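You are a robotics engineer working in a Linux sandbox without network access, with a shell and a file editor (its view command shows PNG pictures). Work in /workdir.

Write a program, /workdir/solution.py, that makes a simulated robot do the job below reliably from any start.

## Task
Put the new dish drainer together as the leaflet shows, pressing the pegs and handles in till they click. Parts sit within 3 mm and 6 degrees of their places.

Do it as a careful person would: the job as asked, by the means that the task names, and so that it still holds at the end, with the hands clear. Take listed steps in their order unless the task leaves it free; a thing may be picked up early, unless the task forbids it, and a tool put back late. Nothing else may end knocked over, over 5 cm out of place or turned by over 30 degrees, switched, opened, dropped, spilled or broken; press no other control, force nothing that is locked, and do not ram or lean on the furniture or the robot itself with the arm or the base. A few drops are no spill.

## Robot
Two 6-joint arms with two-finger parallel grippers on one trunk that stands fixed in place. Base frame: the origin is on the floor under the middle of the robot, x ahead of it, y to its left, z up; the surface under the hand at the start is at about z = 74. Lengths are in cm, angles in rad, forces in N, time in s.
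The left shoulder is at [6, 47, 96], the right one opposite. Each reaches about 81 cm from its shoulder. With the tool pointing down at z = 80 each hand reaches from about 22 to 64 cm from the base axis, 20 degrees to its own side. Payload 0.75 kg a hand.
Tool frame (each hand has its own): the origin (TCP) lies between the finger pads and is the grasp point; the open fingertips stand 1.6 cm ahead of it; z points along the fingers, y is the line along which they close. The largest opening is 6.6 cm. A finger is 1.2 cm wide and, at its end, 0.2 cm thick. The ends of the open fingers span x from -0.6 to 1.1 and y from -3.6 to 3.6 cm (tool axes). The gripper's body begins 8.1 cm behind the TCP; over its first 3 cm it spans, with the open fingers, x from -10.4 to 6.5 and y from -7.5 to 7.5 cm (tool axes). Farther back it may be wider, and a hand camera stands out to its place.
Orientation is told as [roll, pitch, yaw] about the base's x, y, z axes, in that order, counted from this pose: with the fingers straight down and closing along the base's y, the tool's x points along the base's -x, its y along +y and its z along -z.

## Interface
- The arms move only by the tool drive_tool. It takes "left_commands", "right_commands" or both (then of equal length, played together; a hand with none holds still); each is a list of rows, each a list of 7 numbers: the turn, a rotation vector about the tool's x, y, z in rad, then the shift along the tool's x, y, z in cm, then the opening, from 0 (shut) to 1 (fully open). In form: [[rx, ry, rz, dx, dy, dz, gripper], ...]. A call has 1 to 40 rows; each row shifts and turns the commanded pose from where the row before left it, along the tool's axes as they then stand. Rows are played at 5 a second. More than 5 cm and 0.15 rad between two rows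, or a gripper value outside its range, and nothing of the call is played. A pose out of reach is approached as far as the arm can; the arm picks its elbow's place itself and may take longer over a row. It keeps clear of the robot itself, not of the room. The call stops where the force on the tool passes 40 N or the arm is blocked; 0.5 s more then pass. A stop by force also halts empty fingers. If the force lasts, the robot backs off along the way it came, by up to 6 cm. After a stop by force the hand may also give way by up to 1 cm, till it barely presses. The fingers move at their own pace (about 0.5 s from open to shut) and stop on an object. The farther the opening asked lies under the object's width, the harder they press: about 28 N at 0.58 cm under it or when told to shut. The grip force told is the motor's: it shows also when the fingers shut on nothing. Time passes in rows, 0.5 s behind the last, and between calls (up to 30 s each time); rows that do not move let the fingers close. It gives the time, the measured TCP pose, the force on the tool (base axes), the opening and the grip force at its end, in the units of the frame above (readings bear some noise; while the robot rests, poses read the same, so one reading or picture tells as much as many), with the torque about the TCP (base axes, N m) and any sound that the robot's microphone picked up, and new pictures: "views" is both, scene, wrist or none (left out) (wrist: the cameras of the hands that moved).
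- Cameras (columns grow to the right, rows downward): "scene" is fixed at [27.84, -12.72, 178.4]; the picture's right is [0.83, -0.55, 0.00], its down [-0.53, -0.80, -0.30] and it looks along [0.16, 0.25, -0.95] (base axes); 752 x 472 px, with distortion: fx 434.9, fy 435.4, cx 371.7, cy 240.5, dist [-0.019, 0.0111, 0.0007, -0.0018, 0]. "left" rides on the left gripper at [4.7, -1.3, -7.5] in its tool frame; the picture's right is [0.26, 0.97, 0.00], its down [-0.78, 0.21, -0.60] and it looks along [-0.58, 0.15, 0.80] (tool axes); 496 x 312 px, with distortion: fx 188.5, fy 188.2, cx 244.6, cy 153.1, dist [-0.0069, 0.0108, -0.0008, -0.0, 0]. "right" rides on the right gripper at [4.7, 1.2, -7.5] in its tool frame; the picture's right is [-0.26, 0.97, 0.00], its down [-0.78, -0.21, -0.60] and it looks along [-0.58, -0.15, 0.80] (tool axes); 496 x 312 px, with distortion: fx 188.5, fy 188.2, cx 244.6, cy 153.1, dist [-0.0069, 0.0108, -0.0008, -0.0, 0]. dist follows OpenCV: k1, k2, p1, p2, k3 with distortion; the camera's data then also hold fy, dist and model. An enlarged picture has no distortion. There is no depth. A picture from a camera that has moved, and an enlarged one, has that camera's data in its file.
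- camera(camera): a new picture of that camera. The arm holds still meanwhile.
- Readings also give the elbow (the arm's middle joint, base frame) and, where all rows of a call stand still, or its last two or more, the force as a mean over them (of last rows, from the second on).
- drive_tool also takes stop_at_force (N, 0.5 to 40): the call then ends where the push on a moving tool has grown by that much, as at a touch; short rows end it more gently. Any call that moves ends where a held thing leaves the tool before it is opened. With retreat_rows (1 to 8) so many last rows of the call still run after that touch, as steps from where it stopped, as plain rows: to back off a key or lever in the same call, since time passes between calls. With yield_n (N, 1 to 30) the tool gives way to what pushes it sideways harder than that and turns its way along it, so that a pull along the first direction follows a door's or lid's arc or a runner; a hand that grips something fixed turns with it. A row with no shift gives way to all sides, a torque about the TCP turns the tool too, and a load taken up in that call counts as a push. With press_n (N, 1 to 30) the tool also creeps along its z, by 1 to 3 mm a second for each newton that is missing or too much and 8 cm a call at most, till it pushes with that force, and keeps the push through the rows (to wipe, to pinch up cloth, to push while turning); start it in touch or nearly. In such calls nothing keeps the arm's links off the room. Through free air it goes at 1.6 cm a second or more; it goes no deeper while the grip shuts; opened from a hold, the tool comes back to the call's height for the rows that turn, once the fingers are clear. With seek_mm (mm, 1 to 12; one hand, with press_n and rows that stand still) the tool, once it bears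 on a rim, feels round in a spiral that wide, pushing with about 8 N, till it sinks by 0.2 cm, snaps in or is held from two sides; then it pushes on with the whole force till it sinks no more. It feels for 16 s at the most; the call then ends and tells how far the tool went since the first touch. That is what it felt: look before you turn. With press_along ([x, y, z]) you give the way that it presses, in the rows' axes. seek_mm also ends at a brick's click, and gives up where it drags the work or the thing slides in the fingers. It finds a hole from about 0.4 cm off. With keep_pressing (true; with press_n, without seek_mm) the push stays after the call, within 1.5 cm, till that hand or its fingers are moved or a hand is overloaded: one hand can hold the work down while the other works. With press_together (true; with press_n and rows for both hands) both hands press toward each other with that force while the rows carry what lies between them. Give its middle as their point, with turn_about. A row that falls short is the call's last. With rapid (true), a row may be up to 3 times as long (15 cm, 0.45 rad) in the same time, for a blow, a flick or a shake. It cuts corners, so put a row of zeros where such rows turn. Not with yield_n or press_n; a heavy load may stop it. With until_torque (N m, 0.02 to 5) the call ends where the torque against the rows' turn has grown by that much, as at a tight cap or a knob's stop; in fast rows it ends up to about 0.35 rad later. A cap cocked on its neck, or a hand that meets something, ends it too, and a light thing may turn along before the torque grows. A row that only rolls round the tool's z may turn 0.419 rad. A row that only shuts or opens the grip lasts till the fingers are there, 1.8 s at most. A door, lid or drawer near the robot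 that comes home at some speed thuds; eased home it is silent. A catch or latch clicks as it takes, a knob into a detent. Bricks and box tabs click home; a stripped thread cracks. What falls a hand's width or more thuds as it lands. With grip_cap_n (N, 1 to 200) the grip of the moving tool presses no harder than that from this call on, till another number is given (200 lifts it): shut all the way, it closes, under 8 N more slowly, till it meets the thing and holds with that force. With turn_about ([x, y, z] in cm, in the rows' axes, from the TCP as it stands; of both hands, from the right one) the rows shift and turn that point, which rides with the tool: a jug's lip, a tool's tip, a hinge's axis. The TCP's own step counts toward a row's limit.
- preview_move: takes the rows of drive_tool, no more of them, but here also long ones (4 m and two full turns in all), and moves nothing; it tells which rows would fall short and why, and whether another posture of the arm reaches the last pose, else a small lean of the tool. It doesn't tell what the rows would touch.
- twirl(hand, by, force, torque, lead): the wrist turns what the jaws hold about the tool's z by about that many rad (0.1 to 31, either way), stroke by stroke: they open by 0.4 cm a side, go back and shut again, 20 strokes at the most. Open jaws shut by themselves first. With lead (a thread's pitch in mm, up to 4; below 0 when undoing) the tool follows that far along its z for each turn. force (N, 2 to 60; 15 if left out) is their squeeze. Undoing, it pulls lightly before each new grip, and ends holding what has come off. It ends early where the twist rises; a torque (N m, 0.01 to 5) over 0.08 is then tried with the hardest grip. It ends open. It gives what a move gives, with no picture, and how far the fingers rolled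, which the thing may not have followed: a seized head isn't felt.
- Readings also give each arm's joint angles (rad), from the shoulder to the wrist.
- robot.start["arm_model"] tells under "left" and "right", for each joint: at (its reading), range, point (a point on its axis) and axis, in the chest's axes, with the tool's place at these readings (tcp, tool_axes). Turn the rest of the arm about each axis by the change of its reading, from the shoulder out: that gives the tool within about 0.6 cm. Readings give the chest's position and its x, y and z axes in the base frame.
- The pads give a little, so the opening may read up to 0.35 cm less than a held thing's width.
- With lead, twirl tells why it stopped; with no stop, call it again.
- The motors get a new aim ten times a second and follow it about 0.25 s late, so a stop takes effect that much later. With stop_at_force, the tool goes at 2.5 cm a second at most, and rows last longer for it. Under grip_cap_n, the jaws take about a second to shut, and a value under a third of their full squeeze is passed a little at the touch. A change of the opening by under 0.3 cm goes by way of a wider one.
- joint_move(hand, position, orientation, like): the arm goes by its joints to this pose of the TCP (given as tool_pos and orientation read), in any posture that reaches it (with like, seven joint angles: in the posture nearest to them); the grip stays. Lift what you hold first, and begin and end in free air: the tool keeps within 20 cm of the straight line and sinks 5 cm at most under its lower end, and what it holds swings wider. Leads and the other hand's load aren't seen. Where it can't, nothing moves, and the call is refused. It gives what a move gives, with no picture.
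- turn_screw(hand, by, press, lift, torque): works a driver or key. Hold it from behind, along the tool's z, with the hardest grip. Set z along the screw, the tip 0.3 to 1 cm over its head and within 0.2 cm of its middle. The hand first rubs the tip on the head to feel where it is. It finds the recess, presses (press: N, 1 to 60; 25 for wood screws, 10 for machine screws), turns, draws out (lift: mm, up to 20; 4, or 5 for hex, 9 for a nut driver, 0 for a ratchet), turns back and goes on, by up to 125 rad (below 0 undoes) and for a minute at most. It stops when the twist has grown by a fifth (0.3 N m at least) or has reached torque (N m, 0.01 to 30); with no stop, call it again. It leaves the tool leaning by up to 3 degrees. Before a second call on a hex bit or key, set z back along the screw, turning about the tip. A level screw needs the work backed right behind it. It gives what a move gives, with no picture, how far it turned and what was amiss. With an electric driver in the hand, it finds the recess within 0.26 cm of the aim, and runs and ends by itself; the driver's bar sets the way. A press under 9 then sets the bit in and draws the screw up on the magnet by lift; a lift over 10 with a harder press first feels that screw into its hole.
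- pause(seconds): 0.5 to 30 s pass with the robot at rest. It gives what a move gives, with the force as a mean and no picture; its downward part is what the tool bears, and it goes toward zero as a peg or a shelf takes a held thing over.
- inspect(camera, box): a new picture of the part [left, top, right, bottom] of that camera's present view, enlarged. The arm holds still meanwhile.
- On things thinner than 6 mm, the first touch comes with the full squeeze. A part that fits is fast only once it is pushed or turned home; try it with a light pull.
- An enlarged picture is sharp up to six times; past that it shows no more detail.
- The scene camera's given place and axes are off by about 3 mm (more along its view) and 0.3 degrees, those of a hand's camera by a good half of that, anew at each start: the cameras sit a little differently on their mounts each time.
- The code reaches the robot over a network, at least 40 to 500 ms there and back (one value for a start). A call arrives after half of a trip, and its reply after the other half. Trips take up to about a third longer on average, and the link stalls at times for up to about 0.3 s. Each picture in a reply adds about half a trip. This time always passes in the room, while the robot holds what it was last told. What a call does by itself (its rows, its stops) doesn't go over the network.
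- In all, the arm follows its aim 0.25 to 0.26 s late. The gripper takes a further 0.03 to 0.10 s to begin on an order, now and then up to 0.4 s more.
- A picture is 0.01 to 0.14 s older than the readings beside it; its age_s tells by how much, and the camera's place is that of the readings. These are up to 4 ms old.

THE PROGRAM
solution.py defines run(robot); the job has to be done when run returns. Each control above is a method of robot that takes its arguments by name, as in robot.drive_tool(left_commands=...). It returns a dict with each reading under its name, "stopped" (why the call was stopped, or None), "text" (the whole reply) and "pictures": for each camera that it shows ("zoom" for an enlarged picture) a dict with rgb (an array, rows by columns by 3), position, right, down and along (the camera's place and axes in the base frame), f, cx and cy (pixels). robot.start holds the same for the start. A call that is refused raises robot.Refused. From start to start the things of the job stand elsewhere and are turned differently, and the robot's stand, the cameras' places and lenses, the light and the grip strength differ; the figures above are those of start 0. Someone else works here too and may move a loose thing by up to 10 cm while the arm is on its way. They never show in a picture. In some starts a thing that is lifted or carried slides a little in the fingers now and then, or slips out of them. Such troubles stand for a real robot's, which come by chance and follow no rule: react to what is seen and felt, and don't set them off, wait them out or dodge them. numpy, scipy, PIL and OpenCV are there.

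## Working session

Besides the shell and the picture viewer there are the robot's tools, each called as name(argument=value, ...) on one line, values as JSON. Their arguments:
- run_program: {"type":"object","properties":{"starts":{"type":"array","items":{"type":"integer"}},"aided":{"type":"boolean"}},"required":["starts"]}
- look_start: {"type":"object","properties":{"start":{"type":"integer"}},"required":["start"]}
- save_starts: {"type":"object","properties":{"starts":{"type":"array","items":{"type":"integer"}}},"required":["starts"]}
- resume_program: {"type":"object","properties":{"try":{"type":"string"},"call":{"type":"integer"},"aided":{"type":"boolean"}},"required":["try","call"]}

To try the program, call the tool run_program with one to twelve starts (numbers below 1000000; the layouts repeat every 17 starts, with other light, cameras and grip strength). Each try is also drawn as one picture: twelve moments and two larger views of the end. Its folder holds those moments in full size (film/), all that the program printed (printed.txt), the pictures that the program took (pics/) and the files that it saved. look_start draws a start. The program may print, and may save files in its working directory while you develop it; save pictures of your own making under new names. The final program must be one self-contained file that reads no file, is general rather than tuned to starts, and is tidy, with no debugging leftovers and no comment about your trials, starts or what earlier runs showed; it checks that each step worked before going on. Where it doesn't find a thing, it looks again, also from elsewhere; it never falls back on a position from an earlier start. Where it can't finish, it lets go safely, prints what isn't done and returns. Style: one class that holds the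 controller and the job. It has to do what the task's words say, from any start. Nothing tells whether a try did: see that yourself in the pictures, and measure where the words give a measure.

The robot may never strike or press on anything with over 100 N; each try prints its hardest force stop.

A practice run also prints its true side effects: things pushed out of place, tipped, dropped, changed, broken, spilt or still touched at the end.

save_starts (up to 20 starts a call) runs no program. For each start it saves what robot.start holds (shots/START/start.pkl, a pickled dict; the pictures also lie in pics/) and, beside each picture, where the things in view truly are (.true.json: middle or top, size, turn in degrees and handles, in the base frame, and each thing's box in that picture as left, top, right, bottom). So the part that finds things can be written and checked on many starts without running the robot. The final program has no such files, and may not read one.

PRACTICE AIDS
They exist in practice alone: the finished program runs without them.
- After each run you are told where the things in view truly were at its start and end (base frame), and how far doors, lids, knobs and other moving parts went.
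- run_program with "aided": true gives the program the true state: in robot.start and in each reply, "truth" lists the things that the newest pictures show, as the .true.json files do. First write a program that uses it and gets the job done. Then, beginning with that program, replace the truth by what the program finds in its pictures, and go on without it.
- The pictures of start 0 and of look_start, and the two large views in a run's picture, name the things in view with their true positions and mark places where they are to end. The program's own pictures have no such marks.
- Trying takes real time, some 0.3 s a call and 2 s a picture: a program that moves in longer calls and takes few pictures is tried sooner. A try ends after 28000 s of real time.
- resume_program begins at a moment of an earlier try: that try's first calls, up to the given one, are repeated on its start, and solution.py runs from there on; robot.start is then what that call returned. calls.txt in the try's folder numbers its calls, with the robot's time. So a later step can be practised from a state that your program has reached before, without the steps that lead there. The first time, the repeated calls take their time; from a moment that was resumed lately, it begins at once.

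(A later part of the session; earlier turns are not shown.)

View /workdir/runs/017_start46/film.png

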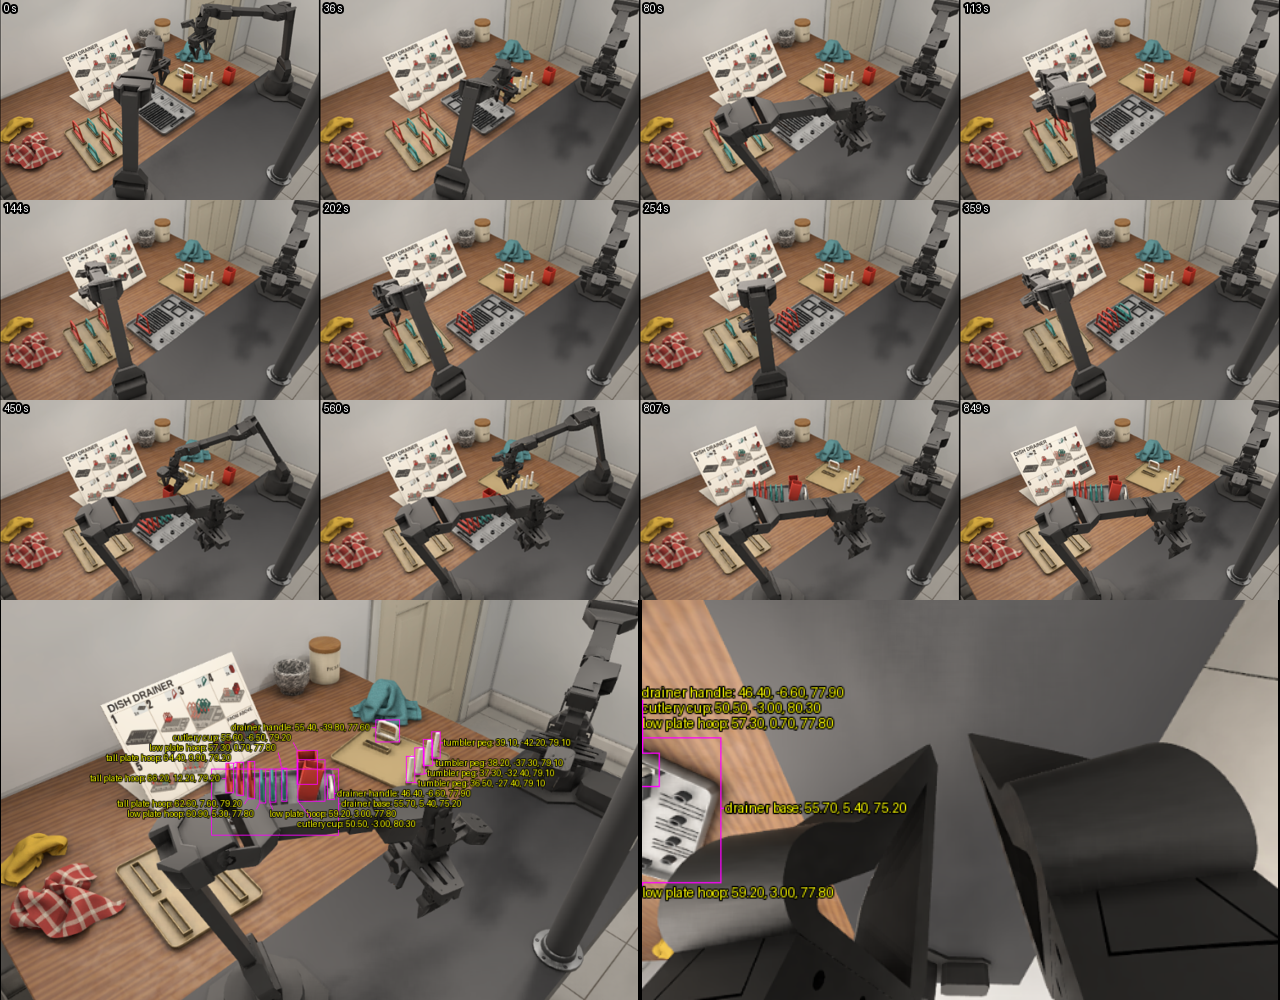

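```bash
cd /workdir; ls; ls dev; wc -l dev/[a-g]_*.py; cat dev/mk.sh; cat dev/a_geom.py dev/b_model.py
```

```text
a.png
dev
dev_bak1
dev_bak2
m0.png
m1.png
m2.png
pics
runs
shots
solution.py
start0
D.json
a_geom.py
b_model.py
b_model_param.py
build.py
c_vision.py
cal.pkl
cal0.py
cal1.py
cal2.py
d_arm.py
e_survey.py
e_zplan.py
f_job.py
g_dev.py
h1.py
h2.py
h3.py
h4.py
lg.sh
mk.sh
mot.py
p1.py
p2.py
rect.py
s1.py
s2.py
s3.py
sheet.py
st.py
st2.py
t1.py
t2.py
t3.py
t4.py
top.py
util.py
vc.py
vs.py
x1.py
x2.py
x3.py
x4.py
   77 dev/a_geom.py
  139 dev/b_model.py
  158 dev/b_model_param.py
  272 dev/c_vision.py
  106 dev/d_arm.py
   99 dev/e_survey.py
  188 dev/e_zplan.py
  597 dev/f_job.py
   85 dev/g_dev.py
 1721 total
cd /workdir; python dev/build.py a_geom.py b_model.py c_vision.py d_arm.py $(ls dev | grep '^e_.*py$') f_job.py g_dev.py $1 && python -c "import ast;ast.parse(open('solution.py').read())"; date
import math
from types import SimpleNamespace

import cv2
import numpy as np
from scipy.sparse import csr_matrix
from scipy.sparse.csgraph import dijkstra
from scipy.spatial.transform import Rotation

# ---------------------------------------------------------------- rigid motions

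UP = np.array([0.0, 0.0, 1.0])
TOOL_DOWN = np.diag([-1.0, 1.0, -1.0, 1.0])


def pose(place=(0, 0, 0), turn=(0, 0, 0)):
    """4 x 4 pose from a place and a rotation vector."""
    T = np.eye(4)
    T[:3, :3] = cv2.Rodrigues(np.asarray(turn, float))[0]
    T[:3, 3] = place
    return T


def flat(x, y, z, yaw=0.0):
    return pose((x, y, z), (0, 0, yaw))


def inverse(T):
    out = np.eye(4)
    out[:3, :3] = T[:3, :3].T
    out[:3, 3] = -T[:3, :3].T @ T[:3, 3]
    return out


def carry(T, points):
    return np.asarray(points, float) @ T[:3, :3].T + T[:3, 3]


def turn_of(T):
    return Rotation.from_matrix(T[:3, :3]).as_rotvec()


def yaw_of(T):
    return math.atan2(T[1, 0], T[0, 0])


def tilt_of(T):
    return math.acos(min(1.0, max(-1.0, T[2, 2])))


def wrap(angle, period=2 * math.pi):
    return (angle + period / 2) % period - period / 2


def unit(v):
    return v / np.maximum(np.linalg.norm(v, axis=-1, keepdims=True), 1e-9)


def moved(T, step):
    """T, or each of an array of poses, shifted by step[:3] and turned about its own origin by step[3:], in the outer axes."""
    out = T.copy()
    out[..., :3, :3] = pose(turn=step[3:])[:3, :3] @ T[..., :3, :3]
    out[..., :3, 3] += step[:3]
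    return out


def step_between(A, B):
    """The step with which moved() takes A to B."""
    return np.r_[B[:3, 3] - A[:3, 3], turn_of(B @ inverse(A))]


def lifted(T, height, aside=(0, 0)):
    out = T.copy()
    out[..., :3, 3] += [*aside, height]
    return out


# ---------------------------------------------------------------- shapes

# An edge is sought in one of these picture channels.
LIGHT, RED, TEAL, GLOW, PALE = range(5)
# Shades of faces, darkest first; only their order counts.
WALL, TOP, FLOOR, BRIM = 1, 2, 3, 4


def ring(hx, hy, radius, spacing):
    """Points and outward normals round a rounded rectangle of these half sizes."""
    points, normals = [], []
    for k in range(4):
        along, out = (hx, hy) if k % 2 else (hy, hx)
        n = np.array([math.cos(k * math.pi / 2), math.sin(k * math.pi / 2)])
        t = np.array([-n[1], n[0]])
        half = along - radius
        if half > 0.05:
            count = max(2, round(2 * half / spacing))
            for s in (np.arange(count) + 0.5) / count * 2 - 1:
                points.append(out * n + s * half * t)
                normals.append(n)
        if radius > 0.05:
            count = max(4, round(radius * math.pi / 2 / spacing))
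            for a in (np.arange(count) + 0.5) / count * math.pi / 2:
                m = math.cos(a) * n + math.sin(a) * t
                points.append((out - radius) * n + half * t + radius * m)
                normals.append(m)
    pad = np.zeros((len(points), 1))
    return np.hstack([points, pad]), np.hstack([normals, pad])


def swept(size, profile, at=(0, 0), outline=None, crease=LIGHT, spacing=0.4):
    """Edge samples of a cross-section swept round a rounded rectangle.

    profile: corners (inset, height, shade of the face that follows), from the outside inward.
    The first and the last one only give the direction of the faces beside them.
    A row of the result: point, tangent, two face normals, the two ways off the edge along these
    faces, their shades, convex or not, channel of the outline (-1: by shade), channel of the crease.
    """
    rows = []
    for before, (inset, z, shade), after in zip(profile, profile[1:], profile[2:]):
        points, n = ring(size[0] - inset, size[1] - inset, max(size[2] - inset, 0), spacing)
        a = unit(np.array([inset - before[0], z - before[1]]))
        b = unit(np.array([after[0] - inset, after[1] - z]))
        tags = [before[2], shade, a[0] * b[1] < a[1] * b[0], -1 if outline is None else outline, crease]
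        rows.append(np.hstack([points + [at[0], at[1], z], np.cross(UP, n),
                               a[1] * n + a[0] * UP, b[1] * n + b[0] * UP,
                               a[0] * n - a[1] * UP, b[1] * UP - b[0] * n, np.tile(tags, (len(n), 1))]))
    return np.vstack(rows)


def rod(path, radius, channel, spacing=0.25):
    """Samples along a round rod: centre, tangent, radius, channel of its outline."""
    path = np.asarray(path, float)
    run = np.r_[0, np.cumsum(np.linalg.norm(np.diff(path, axis=0), axis=1))]
    marks = np.concatenate([np.linspace(a, b, max(1, round((b - a) / spacing)), endpoint=False) for a, b in zip(run, run[1:])] + [run[-1:]])
    centres = np.column_stack([np.interp(marks, run, path[:, k]) for k in range(3)])
    radii = np.interp(marks, run[[0, -1]], np.broadcast_to(radius, 2))
    return np.column_stack([centres, unit(np.gradient(centres, axis=0)), radii, np.full(len(marks), channel)])


def block(hx, hy, radius, low, high):
    """Corners of a convex upright block."""
    rim = ring(hx, hy, max(radius, 0.06), 50)[0]
    return np.vstack([rim + low * UP, rim + high * UP])


def walls(size, thick, high, at=(0, 0)):
    """The four walls round a rectangle as boxes (low corner, high corner)."""
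    hx, hy = size[:2]
    spans = [(-hx, -hy, thick - hx, hy), (hx - thick, -hy, hx, hy), (-hx, -hy, hx, thick - hy), (-hx, hy - thick, hx, hy)]
    return [[x0 + at[0], y0 + at[1], 0, x1 + at[0], y1 + at[1], high] for x0, y0, x1, y1 in spans]


def shape(edges, rods=(), blocks=(), boxes=()):
    """edges and rods show in pictures, blocks and boxes hide what lies behind them, balls are kept clear of."""
    edges, rods = np.vstack(edges), np.vstack([np.zeros((0, 8)), *rods])
    high = edges[edges[:, 2] > 5, :3][::3]
    balls = np.vstack([rods[::2, [0, 1, 2, 6]], np.column_stack([high, np.zeros(len(high))])])
    return SimpleNamespace(edges=edges, rods=rods, blocks=list(blocks), boxes=np.reshape(boxes, (-1, 6)), balls=balls)


def dish_shape(size, high, sockets):
    """A shallow dish with a rim, and with bevelled sockets (place, half sizes) on its floor."""
    rim = [(0, 0, TOP), (0, high, BRIM), (RIM, high, TOP), (RIM, FLOOR_Z, FLOOR)]
    profile = [(-1, FLOOR_Z, FLOOR), (0, FLOOR_Z, WALL), (0, MOUTH_Z, TOP), (0.21, MOUTH_Z, TOP),
               (0.38, MOUTH_Z - 0.17, WALL), (0.38, FLOOR_Z, FLOOR), (0.5, FLOOR_Z, FLOOR)]
    edges, boxes = [swept(size, rim, outline=LIGHT)], walls(size, RIM, high)
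    for at, half in sockets:
        edges.append(swept(half, profile, at, spacing=0.2 if half[2] else 0.4))
        if not half[2]:
            boxes += walls(half, 0.38, MOUTH_Z - 0.17, at)
    return shape(edges, boxes=boxes)


def arch_shape(length, height, radius, spread, shoulder, bend, channel):
    """A hoop or a handle: a bent rod on a bar. It runs along x; the origin is under the bar's middle."""
    start, corner = np.array([spread, 0, 1.42]), np.array([shoulder, 0, height - radius])
    a, b = corner + bend * unit(start - corner), corner - [bend, 0, 0]
    half = [start] + [(1 - s) ** 2 * a + 2 * s * (1 - s) * corner + s * s * b for s in np.linspace(0, 1, 19)]
    path = half + [p * [-1, 1, 1] for p in half[::-1]]
    size = (length / 2, 0.6, 0)
    bar = swept(size, [(0.4, 0, TOP), (0, 0, TOP), (0, 1.42, TOP), (0.4, 1.42, TOP)], outline=channel, spacing=0.25)
    return shape([bar], [rod(path, radius, channel)], [block(*size, 0, 1.42)])


def peg_shape():
    collar = swept((0.88,) * 3, [(0.4, 1.25, TOP), (0, 1.25, TOP), (0, 1.74, TOP), (0.2, 2.0, TOP)], outline=PALE, spacing=0.12)
    cap = swept((0.6,) * 3, [(0, 5, TOP), (0, 9.1, TOP), (0.08, 9.27, TOP), (0.25, 9.35, TOP), (0.55, 9.35, TOP)], outline=PALE, spacing=0.15)
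    return shape([collar, cap], [rod([(0, 0, 2.2), (0, 0, 8.9)], (0.68, 0.6), PALE)],
                 [block(0.88, 0.88, 0.88, 1.25, 1.74), block(0.5, 0.5, 0.5, 0, 1.25)])


def cup_shape():
    profile = [(0.4, 0, WALL), (0.15, 0, WALL), (0, 0.15, WALL), (0, 9.47, TOP), (0.25, 9.47, WALL), (0.25, 5, WALL)]
    corners = [rod([(x, y, 0.3), (x, y, 9.3)], 0.6, RED) for x in (-2, 2) for y in (-2, 2)]
    return shape([swept((2.6, 2.6, 0.6), profile, outline=RED, crease=GLOW, spacing=0.25)], corners, [block(2.6, 2.6, 0.6, 0.1, 9.5)])


TABLE_Z, FLOOR_Z, MOUTH_Z, RIM = 74.0, 0.4, 1.6, 0.27
QUARTER = math.pi / 2

# Where the parts go, in the leaflet's order: kind, place on the base (x toward the cups) and turn.
SEATS = ([("tall", -11.8 + 2.9 * k, 4.2, QUARTER) for k in range(3)] + [("low", -11.8 + 2.9 * k, 4.2, QUARTER) for k in range(3, 6)]
         + [("cup", 9.5, y, 0) for y in (0.2, 7.2)] + [("handle", x, 0, QUARTER) for x in (-15.2, 15.2)]
         + [("peg", x, -7.2, 0) for x in (-10.8, -3.6, 3.6, 10.8)])
SOCKET = dict(tall=(1.0, 5.6, 0), low=(1.0, 5.6, 0), cup=(3.01, 3.01, 0), handle=(1.0, 4.4, 0), peg=(0.95, 0.95, 0.95))

# Where the packing trays hold them.
HOLDERS = dict(hoop_tray=[("tall" if (x > 0) == (y != 0) else "low", x, y) for x in (-7, 7) for y in (-7, 0, 7)],
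               peg_tray=[("handle", 6, y) for y in (-2, -8)] + [("peg", -10.5, y) for y in (-7.5, -2.5, 2.5, 7.5)])
HOLDER = dict(tall=(5.68, 1.06, 0), low=(5.68, 1.06, 0), handle=(4.47, 1.06, 0), peg=(0.94, 0.94, 0.94))

SHAPES = dict(base=dish_shape((17, 11.5, 1.65), 2.22, [((x, y), SOCKET[kind]) for kind, x, y, _ in SEATS]),
              tall=arch_shape(10.4, 9.28, 0.35, 4.58, 2.8, 1.05, RED), low=arch_shape(10.4, 6.5, 0.35, 4.58, 2.8, 1.0, TEAL),
              handle=arch_shape(8.0, 6.45, 0.47, 3.45, 3.12, 1.15, PALE), peg=peg_shape(), cup=cup_shape(),
              **{tray: dish_shape((14.5, 11.5, 1.8), 1.3, [((x, y), HOLDER[kind]) for kind, x, y in held]) for tray, held in HOLDERS.items()})
```

```bash
cd /workdir; cat dev/c_vision.py dev/d_arm.py
```

```text
# ---------------------------------------------------------------- pictures


def make_view(picture):
    """An undistorted picture with its camera's pose and the channels in which edges are sought."""
    T = np.eye(4)
    T[:3, :3] = Rotation.from_matrix(np.column_stack([picture[k] for k in ("right", "down", "along")])).as_matrix()
    T[:3, 3] = picture["position"]
    rgb = picture["rgb"].astype(np.float32)
    r, g, b = cv2.split(rgb)
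    channels = [np.log(0.4 * g + 0.6 * b + 30),
                1.5 * np.clip((r - g) / (r + g + 20), 0.1, 0.6),
                1.5 * np.clip((g - r) / (r + g + 20), 0.0, 0.5),
                np.log(r + 30),
                4 * np.log(b + 200) - 2 * np.log(r + 200)]
    return SimpleNamespace(T=T, f=picture["f"], centre=np.array([picture["cx"], picture["cy"]]), rgb=rgb,
                           channels=channels, slopes={}, fits=[], hidden=np.zeros(r.shape, np.uint8), fingers=None)


def slopes(view, blur):
    """Gradients (channel, row, column, 2) of the view at this blur, scaled to the height of a step."""
    if blur not in view.slopes:
        soft = [cv2.GaussianBlur(c, (0, 0), blur) for c in view.channels]
        gain = 2.5 * math.hypot(blur, 0.9) / 8
        view.slopes[blur] = np.stack([np.dstack([cv2.Sobel(c, -1, 1, 0), cv2.Sobel(c, -1, 0, 1)]) for c in soft]) * gain
    return view.slopes[blur]


def project(view, points):
    """Pixels and depths of points."""
    q = (np.asarray(points, float) - view.T[:3, 3]) @ view.T[:3, :3]
    depth = np.maximum(q[..., 2], 0.5)
    return view.centre + view.f * q[..., :2] / depth[..., None], depth


def lookup(image, pixels, outside=0):
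    """The image's values at the nearest pixels."""
    x, y = np.rint(np.clip(pixels, -1, 9999)).astype(int).T
    inside = (x >= 0) & (y >= 0) & (x < image.shape[1]) & (y < image.shape[0])
    return np.where(inside, image[np.where(inside, y, 0), np.where(inside, x, 0)], outside).T


def paint_hull(mask, pixels):
    corners = np.rint(np.clip(pixels, -8000, 8000) * 8).astype(np.int32)
    cv2.fillConvexPoly(mask, cv2.convexHull(corners), 1, shift=3)


def silhouette(view, kind, T):
    mask = np.zeros_like(view.hidden)
    form = SHAPES[kind]
    for corners in form.blocks:
        pixels, depth = project(view, carry(T, corners))
        if depth.min() > 1:
            paint_hull(mask, pixels)
    if len(form.rods):
        centres = carry(T, form.rods[:, :3])
        across = unit(np.cross(centres - view.T[:3, 3], view.T[:3, 1]))
        other = unit(np.cross(across, centres - view.T[:3, 3]))
        angles = np.arange(12)[:, None, None] * math.pi / 6
        pixels, depth = project(view, centres + form.rods[:, 6:7] * (np.cos(angles) * across + np.sin(angles) * other))
        for k in np.flatnonzero(depth.min(axis=0) > 1):
            paint_hull(mask, pixels[:, k])
    return mask


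def grown(mask, pixels):
    size = 2 * max(1, round(pixels)) + 1
    return cv2.dilate(mask, np.ones((size, size), np.uint8))


def edges_of(view, kind, T, hidden=None, above=-1.0):
    """The edges that a thing at T shows in the view: point, tangent, way to the brighter side (own axes), channel."""
    form = SHAPES[kind]
    eye = carry(inverse(T), view.T[:3, 3])
    e = form.edges
    sight = unit(eye - e[:, :3])
    first, second = (e[:, 6:9] * sight).sum(1) > 0.06, (e[:, 9:12] * sight).sum(1) > 0.06
    both, outline = first & second, (first != second) & (e[:, 20] > 0)
    contrast = np.where(both, e[:, 18] - e[:, 19], np.where(e[:, 21] >= 0, 1, np.where(first, e[:, 18], e[:, 19]) - FLOOR))
    side = np.where(first[:, None], e[:, 12:15], e[:, 15:18]) * np.sign(contrast)[:, None]
    channel = np.where(both, e[:, 22], np.maximum(e[:, 21], LIGHT))
    rows = [np.column_stack([e[:, :6], side, channel, outline])[(both | outline) & (contrast != 0)]]
    r = form.rods
    sight = unit(eye - r[:, :3])
    across = np.cross(r[:, 3:6], sight)
    slant = np.linalg.norm(across, axis=1)
    sides = [(r[slant > 0.12], sign * unit(across[slant > 0.12])) for sign in (-1, 1)]
    for k in np.flatnonzero((slant[1:-1] < np.minimum(slant[:-2], slant[2:]) - 1e-4) & (slant[1:-1] < 0.14)) + 1:
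        sides.append((r[[k] * 24], unit(np.cross(ring(1, 1, 1, 0.26)[1], sight[k]))))
    for centres, out in sides:
        along = unit(np.cross(out, eye - centres[:, :3]))
        rows.append(np.column_stack([centres[:, :3] + centres[:, 6:7] * out, along, -out, centres[:, 7], np.ones(len(out))]))
    rows = np.vstack(rows)
    pixels, normals, depth = edge_pixels(view, rows, T)
    covered = view.hidden if hidden is None else view.hidden | hidden
    keep = (lookup(covered, pixels + 3 * normals, 1) == 0) & (lookup(covered, pixels - 3 * normals, 1) == 0)
    keep &= (depth > 2) & (rows[:, 2] > above)
    if form.blocks:
        keep &= (rows[:, 10] == 0) | (lookup(silhouette(view, kind, T), pixels - 2.5 * normals) == 0)
    rows = rows[keep]
    if view.fingers:
        mount, opening = view.fingers
        rays = mount[:3, 3] + np.linspace(0.25, 0.97, 30)[:, None, None] * (carry(mount @ inverse(view.T) @ T, rows[:, :3]) - mount[:3, 3])
        rows = rows[hand_gaps(rays, opening + 0.24 * (1.6 - rays[..., 2]))[:2].min(axis=(0, 1)) > 0]
    if len(form.boxes):
        ray = eye - rows[:, None, :3]
        ray[np.abs(ray) < 1e-6] = 1e-6
        a, b = (form.boxes[:, :3] + 0.04 - rows[:, None, :3]) / ray, (form.boxes[:, 3:] - 0.04 - rows[:, None, :3]) / ray
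        enter, leave = np.minimum(a, b).max(2), np.maximum(a, b).min(2)
        rows = rows[~((enter < leave) & (enter > 0)).any(1)]
    return rows


def edge_pixels(view, rows, T):
    """Pixels of the edges, their normals in the picture (toward the brighter side) and their depths."""
    points = carry(T, rows[:, :3])
    pixels, depth = project(view, points)
    along = project(view, points + 0.02 * rows[:, 3:6] @ T[:3, :3].T)[0] - pixels
    side = project(view, points + 0.02 * rows[:, 6:9] @ T[:3, :3].T)[0] - pixels
    normals = unit(along[:, ::-1] * [1, -1])
    return pixels, normals * np.where((normals * side).sum(1) < 0, -1, 1)[:, None], depth


def match_edges(view, rows, T, reach):
    """For each edge: its pixel, its normal, the way along that to the best edge in the picture, and that one's weight."""
    pixels, normals, _ = edge_pixels(view, rows, T)
    blur = 2.0 if reach > 7 else 1.0
    ways = np.arange(-math.ceil(reach) - 1, math.ceil(reach) + 2)
    probes = (pixels[:, None] + ways[None, :, None] * normals[:, None]).astype(np.float32)
    found = np.zeros(probes.shape, np.float32)
    for channel in np.unique(rows[:, 9]).astype(int):
        mine = rows[:, 9] == channel
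        found[mine] = cv2.remap(slopes(view, blur)[channel], probes[mine], None, cv2.INTER_LINEAR)
    rise = (found * normals[:, None]).sum(2)
    rise = np.where(rows[:, 9:10] == PALE, np.abs(rise), rise)
    straight = rise > 0.88 * np.linalg.norm(found, axis=2)
    left, mid, right = rise[:, :-2], rise[:, 1:-1], rise[:, 2:]
    worth = np.clip((mid - 0.03) / 0.12, 0, 1) * straight[:, 1:-1] * (mid >= left) * (mid > right)
    best = np.argmax(worth * np.sqrt(np.clip(mid, 0, 0.6)) * np.exp(-(ways[1:-1] / reach) ** 2), axis=1)
    k = np.arange(len(rows)), best
    fine = 0.5 * (left[k] - right[k]) / np.minimum(left[k] - 2 * mid[k] + right[k], -1e-6)
    return pixels, normals, ways[1:-1][best] + np.clip(fine, -0.5, 0.5), worth[k]


def edge_rates(view, rows, T, normals, pivot):
    """How far each edge moves along its normal for a shift, and a turn about the pivot (outer axes)."""
    points = carry(T, rows[:, :3])
    pixels, depth = project(view, points)
    slant = ((pixels - view.centre) * normals).sum(1) / view.f
    rate = np.column_stack([normals, -slant]) @ view.T[:3, :3].T * (view.f / depth)[:, None]
    return np.hstack([rate, np.cross(points - pivot, rate)])


def refine(view, rows, T, prior, spread, reaches):
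    """Moves T till its edges lie on the picture's. prior: the expected pose's frame (T's own at that pose, pivot) and spread."""
    expected, frame = prior
    axes = np.kron(np.eye(2), frame[:3, :3])
    stiffness = axes @ np.diag(1 / np.square(spread)) @ axes.T
    offset = inverse(expected) @ frame
    for reach in reaches:
        _, normals, way, weight = match_edges(view, rows, T, reach)
        here = T @ offset
        rates, gone = edge_rates(view, rows, T, normals, here[:3, 3]), step_between(frame, here)
        step, scale = np.zeros(6), max(0.7, reach / 4)
        for soft in (2.0, 1.4, 1.0, 1.0):
            w = weight / (1 + ((way - rates @ step) / (soft * scale)) ** 2) ** 2 / (2.5 * scale) ** 2
            step = np.linalg.solve(rates.T * w @ rates + stiffness, rates.T * w @ way - stiffness @ gone)
        T = moved(here, step) @ inverse(offset)
    return T


def agreement(view, rows, T):
    """The share of the edges that the picture shows in their places."""
    if len(rows) < 12:
        return 0.0
    _, _, way, weight = match_edges(view, rows, T, 2.5)
    return float(np.mean(np.sqrt(weight) * np.exp(-(way / 1.5) ** 2)))


def hide_fingers(view, tool, opening):
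    """Marks the pixels of a hand's view that its own fingers cover."""
    wedge = [(x, y, z) for z, xs, ys in ((1.65, (-0.4, 0.9), (0, 0.3)), (-4.4, (-2.6, 2.7), (0, 2.2))) for x in xs for y in ys]
    root = [(x, y, z) for z, xs in ((-4.0, (-3.0, 2.5)), (-5.0, (-3.0, 2.9)), (-6.6, (-3.0, 2.3))) for x in xs for y in (0, 4.4)]
    for side in (-1, 1):
        for corners in (wedge, root):
            paint_hull(view.hidden, project(view, carry(tool, (np.array(corners) + [0, opening / 2, 0]) * [1, side, 1]))[0])
    view.hidden = grown(view.hidden, 2)


def grid(*axes):
    return np.stack(np.meshgrid(*axes, indexing="ij"), -1).reshape(-1, len(axes))


def span(reach, step):
    count = math.floor(reach / step + 0.5)
    return np.arange(-count, count + 1) * step


def likely_steps(view, rows, T, pivot, steps, slack, count):
    """Those few of the steps (shift, turn about the pivot) that best lay the edges within slack pixels of the picture's."""
    rows = rows[np.random.default_rng(0).permutation(len(rows))[:260]]
    _, normals, _ = edge_pixels(view, rows, T)
    sectors = np.rint(np.arctan2(normals[:, 1], normals[:, 0]) * 8 / math.pi).astype(int) % 16
    kinds, index = np.unique(rows[:, 9].astype(int) * 16 + sectors, return_inverse=True)
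    maps = []
    for kind in kinds:
        slope = slopes(view, 1.3)[kind // 16]
        rise = slope @ np.float32([math.cos(kind * math.pi / 8), math.sin(kind * math.pi / 8)])
        rise = np.abs(rise) if kind // 16 == PALE else rise
        fit = np.clip((rise - 0.04) / 0.2, 0, 1) * (rise > 0.92 * cv2.magnitude(slope[..., 0].copy(), slope[..., 1].copy()))
        fit = cv2.GaussianBlur(cv2.dilate(fit, np.ones((2 * slack - 1,) * 2, np.uint8)), (0, 0), slack / 2)
        fit -= 0.7 * cv2.blur(fit, (10 * slack + 1,) * 2)
        maps.append(cv2.copyMakeBorder(np.where(view.hidden > 0, np.float32(0), fit), 1, 1, 1, 1, cv2.BORDER_CONSTANT, value=0))
    maps, arms, scores = np.array(maps), (carry(T, rows[:, :3]) - pivot).astype(np.float32), []
    for chunk in np.array_split(steps, len(steps) // 1500 + 1):
        turns = (view.T[:3, :3].T @ Rotation.from_rotvec(chunk[:, 3:]).as_matrix()).astype(np.float32)
        q = turns @ arms.T + ((pivot + chunk[:, :3] - view.T[:3, 3]) @ view.T[:3, :3]).astype(np.float32)[:, :, None]
        scale = view.f / np.maximum(q[:, 2], 0.5)
        x = np.clip(q[:, 0] * scale + view.centre[0] + 1.5, 0, maps.shape[2] - 1).astype(np.int32)
        y = np.clip(q[:, 1] * scale + view.centre[1] + 1.5, 0, maps.shape[1] - 1).astype(np.int32)
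        scores.append(maps[index, y, x].mean(1))
    scores, best = np.concatenate(scores), []
    middle = arms[:: max(1, len(arms) // 6)]
    places = steps[:, None, :3] + np.cross(steps[:, None, 3:], middle)
    apart = 4 * slack * np.linalg.norm(middle.mean(0) + pivot - view.T[:3, 3]) / view.f
    for _ in range(count):
        k = int(np.argmax(scores))
        best.append(steps[k])
        scores[np.linalg.norm(places - places[k], axis=2).max(1) < apart] = -9
    return best


def about(pivot, step):
    """The motion that turns about the pivot and shifts, as a pose."""
    return pose(pivot + step[:3], step[3:]) @ pose(-pivot)


def scene_edges(view, things, others=()):
    """The edges of several things (kind, pose, height above which it shows) in the base frame, as far as nothing hides them."""
    eye, rows = view.T[:3, 3], []
    covers = [(np.linalg.norm(T[:3, 3] - eye), silhouette(view, kind, T)) for kind, T, _ in [*things, *others]]
    for k, (kind, T, above) in enumerate(things):
        hidden = np.zeros_like(view.hidden)
        for j, (far, cover) in enumerate(covers):
            if j != k and (far < covers[k][0] or not SHAPES[kind].blocks):
                hidden |= cover
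        mine = edges_of(view, kind, T, hidden, above)
        mine[:, :9] = (mine[:, :9].reshape(-1, 3) @ T[:3, :3].T).reshape(-1, 9)
        mine[:, :3] += T[:3, 3]
        rows.append(mine)
    return np.vstack(rows)


def register(view, things, others, frame, spread, steps=None, slack=4):
    """The motion that lays the things on the view, and how well. It is a small one in the frame, or near one of the steps."""
    still, pivot = np.eye(4), frame[:3, 3]
    rows = scene_edges(view, things, others)
    if len(rows) < 12:
        return still, 0.0
    tries = [still]
    if steps is not None:
        tries += [about(pivot, step) for step in likely_steps(view, rows, still, pivot, steps, slack, 4)]
    tries = [refine(view, rows, E, (still, frame), spread, (10, 7, 5, 3)) for E in tries]
    E = max(tries, key=lambda E: agreement(view, rows, E))
    camera, view.T = view.T, inverse(E) @ view.T
    rows = scene_edges(view, things, others)
    view.T = camera
    E = refine(view, rows, E, (still, frame), spread, (4, 3, 2, 2))
    view.fits.append((rows, E))
    return E, agreement(view, rows, E)


# ---------------------------------------------------------------- the arms

SHOULDER = dict(left=np.array([6.0, 47.0, 96.0]), right=np.array([6.0, -47.0, 96.0]))
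UPPER_ARM, FOREARM, HAND, STRETCHED = 30.6, 30.0, 20.0, 59.6
FULL_OPENING = 6.6
STIFFNESS = np.array([90, 240, 230, 25, 80, 10])  # N m per rad


def wrist_of(hand, T):
    """The wrist's place from the shoulder, for one tool pose or an array of them."""
    return T[..., :3, 3] - HAND * T[..., :3, 2] - SHOULDER[hand]


def joints_of(hand, T):
    """Joint angles (first axis) that give the tool this pose, with the elbow up; the arm is stretched where it is too far."""
    x, y, z = np.moveaxis(wrist_of(hand, T), -1, 0)
    far = np.minimum(np.sqrt(x * x + y * y + z * z), STRETCHED)
    bend = np.arccos((far ** 2 - UPPER_ARM ** 2 - FOREARM ** 2) / (2 * UPPER_ARM * FOREARM))
    waist = np.arctan2(y, x)
    lift = np.arctan2(np.hypot(x, y), z) - np.arctan2(FOREARM * np.sin(bend), UPPER_ARM + FOREARM * np.cos(bend))
    c, s, down, out = (a[..., None] for a in (np.cos(waist), np.sin(waist), np.cos(lift + bend), np.sin(lift + bend)))
    ahead, aside = c * T[..., 0, :3] + s * T[..., 1, :3], c * T[..., 1, :3] - s * T[..., 0, :3]
    under, along = down * ahead - out * T[..., 2, :3], out * ahead + down * T[..., 2, :3]
    return np.array([waist, lift, bend, np.arctan2(aside[..., 2], under[..., 2]), np.arccos(np.clip(along[..., 2], -1, 1)),
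                     np.arctan2(along[..., 1], -along[..., 0])])


def strain(hand, T, margin=0.0):
    """A cost that is below 1 where the arm reaches the pose with room to spare."""
    q = joints_of(hand, T)
    far = np.linalg.norm(wrist_of(hand, T), axis=-1) + margin
    shares = [(far - 54) / 5, (30 - far) / 4, (abs(q[5]) - 2.3) / 0.5, (abs(q[3]) - 0.9) / 0.5, (0.8 - q[4]) / 0.4, (q[4] - 1.85) / 0.25]
    return np.max(shares, axis=0).clip(0) ** 4


def pose_of(hand, q):
    """The tool's pose at these joint angles."""
    return (flat(*SHOULDER[hand], q[0]) @ pose(turn=(0, q[1], 0)) @ pose((0, 0, UPPER_ARM), (0, q[2], 0))
            @ flat(0, 0, FOREARM, q[3]) @ pose(turn=(0, q[4], 0)) @ flat(0, 0, HAND, q[5]))


def joint_rates(hand, q):
    """The tool's step (rows) for a turn of each joint (columns)."""
    T = pose_of(hand, q)
    return np.column_stack([step_between(T, pose_of(hand, q + nudge)) for nudge in np.eye(6) * 1e-5]) / 1e-5


def play(q):
    """How far each joint's aim must lead before the joint follows, in rad. The shoulder's grows with its load."""
    out = UPPER_ARM * math.sin(q[1]) + FOREARM * math.sin(q[1] + q[2])
    return np.array([0.003, 0.00026 * max(out, 25), 0.006, 0.004, 0.0035, 0.0035])


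def tool_pose(place, orientation):
    T = pose(place)
    T[:3, :3] = Rotation.from_euler("xyz", orientation).as_matrix()
    return T @ TOOL_DOWN


def bearing(hand, T):
    x, y, _ = T[:3, 3] - SHOULDER[hand]
    return math.atan2(y, x)


def line(hand, A, B, pace):
    """Poses from A (left out) straight to B, turning the way that the wrist can."""
    ends = []
    for T in (A, B):
        angles = Rotation.from_matrix((T @ TOOL_DOWN)[:3, :3]).as_euler("xyz")
        angles[2] = bearing(hand, T) + wrap(angles[2] - bearing(hand, T))
        ends.append(np.r_[T[:3, 3], angles])
    way = ends[1] - ends[0]
    count = max(1, math.ceil(np.linalg.norm(way[:3]) / pace), math.ceil(np.linalg.norm(way[3:]) / (0.03 * pace)))
    return [tool_pose(*np.split(ends[0] + way * k / count, 2)) for k in range(1, count + 1)]


def rows_through(aims, opening):
    """The rows of drive_tool that lead from the first aim through the others."""
    rows = []
    for A, B in zip(aims, aims[1:]):
        step = inverse(A) @ B
        count = max(1, math.ceil(np.linalg.norm(step[:3, 3]) / 4.9), math.ceil(np.linalg.norm(turn_of(step)) / 0.145))
        turn, shift = turn_of(step) / count, step[:3, 3] / count
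        for k in range(count):
            rows.append([*turn.tolist(), *(shift @ pose(turn=k * turn)[:3, :3]).tolist(), min(1.0, max(0.0, opening / FULL_OPENING))])
    return rows


def hand_gaps(points, opening):
    """How far points (tool axes) lie outside the fingers, their roots, their rail, the camera and the gripper's body."""
    x, y, z = np.moveaxis(points, -1, 0)
    out, back, wide = np.abs(y) - opening / 2, 1.6 - z, np.abs(x - 0.25)
    pieces = [(-back, -out, 0.93 * (out - 0.2 - 0.39 * back), 0.95 * (wide - 0.6 - 0.34 * back), wide - 2.7, out - 4.4),
              (z + 4.1, wide - 2.7, -out, out - 4.4),
              (z + 6.5, wide - 3.0, np.abs(y) - 7.5),
              (z + 6.4, np.abs(x - 4.7) - 2.0, np.abs(y) - 3.4),
              (z + 8.1, x - 6.5, -10.4 - x, np.abs(y) - 7.5)]
    return np.array([np.max(piece, axis=0) for piece in pieces])


def clearance(tool, opening, balls):
    """The gap between the hand and the nearest of these balls (centre, radius)."""
    near = balls[np.abs(balls[:, :3] - tool[:3, 3]).max(1) < 18]
    return float((hand_gaps((near[:, :3] - tool[:3, 3]) @ tool[:3, :3], opening) - near[:, 3]).min(initial=9))
```

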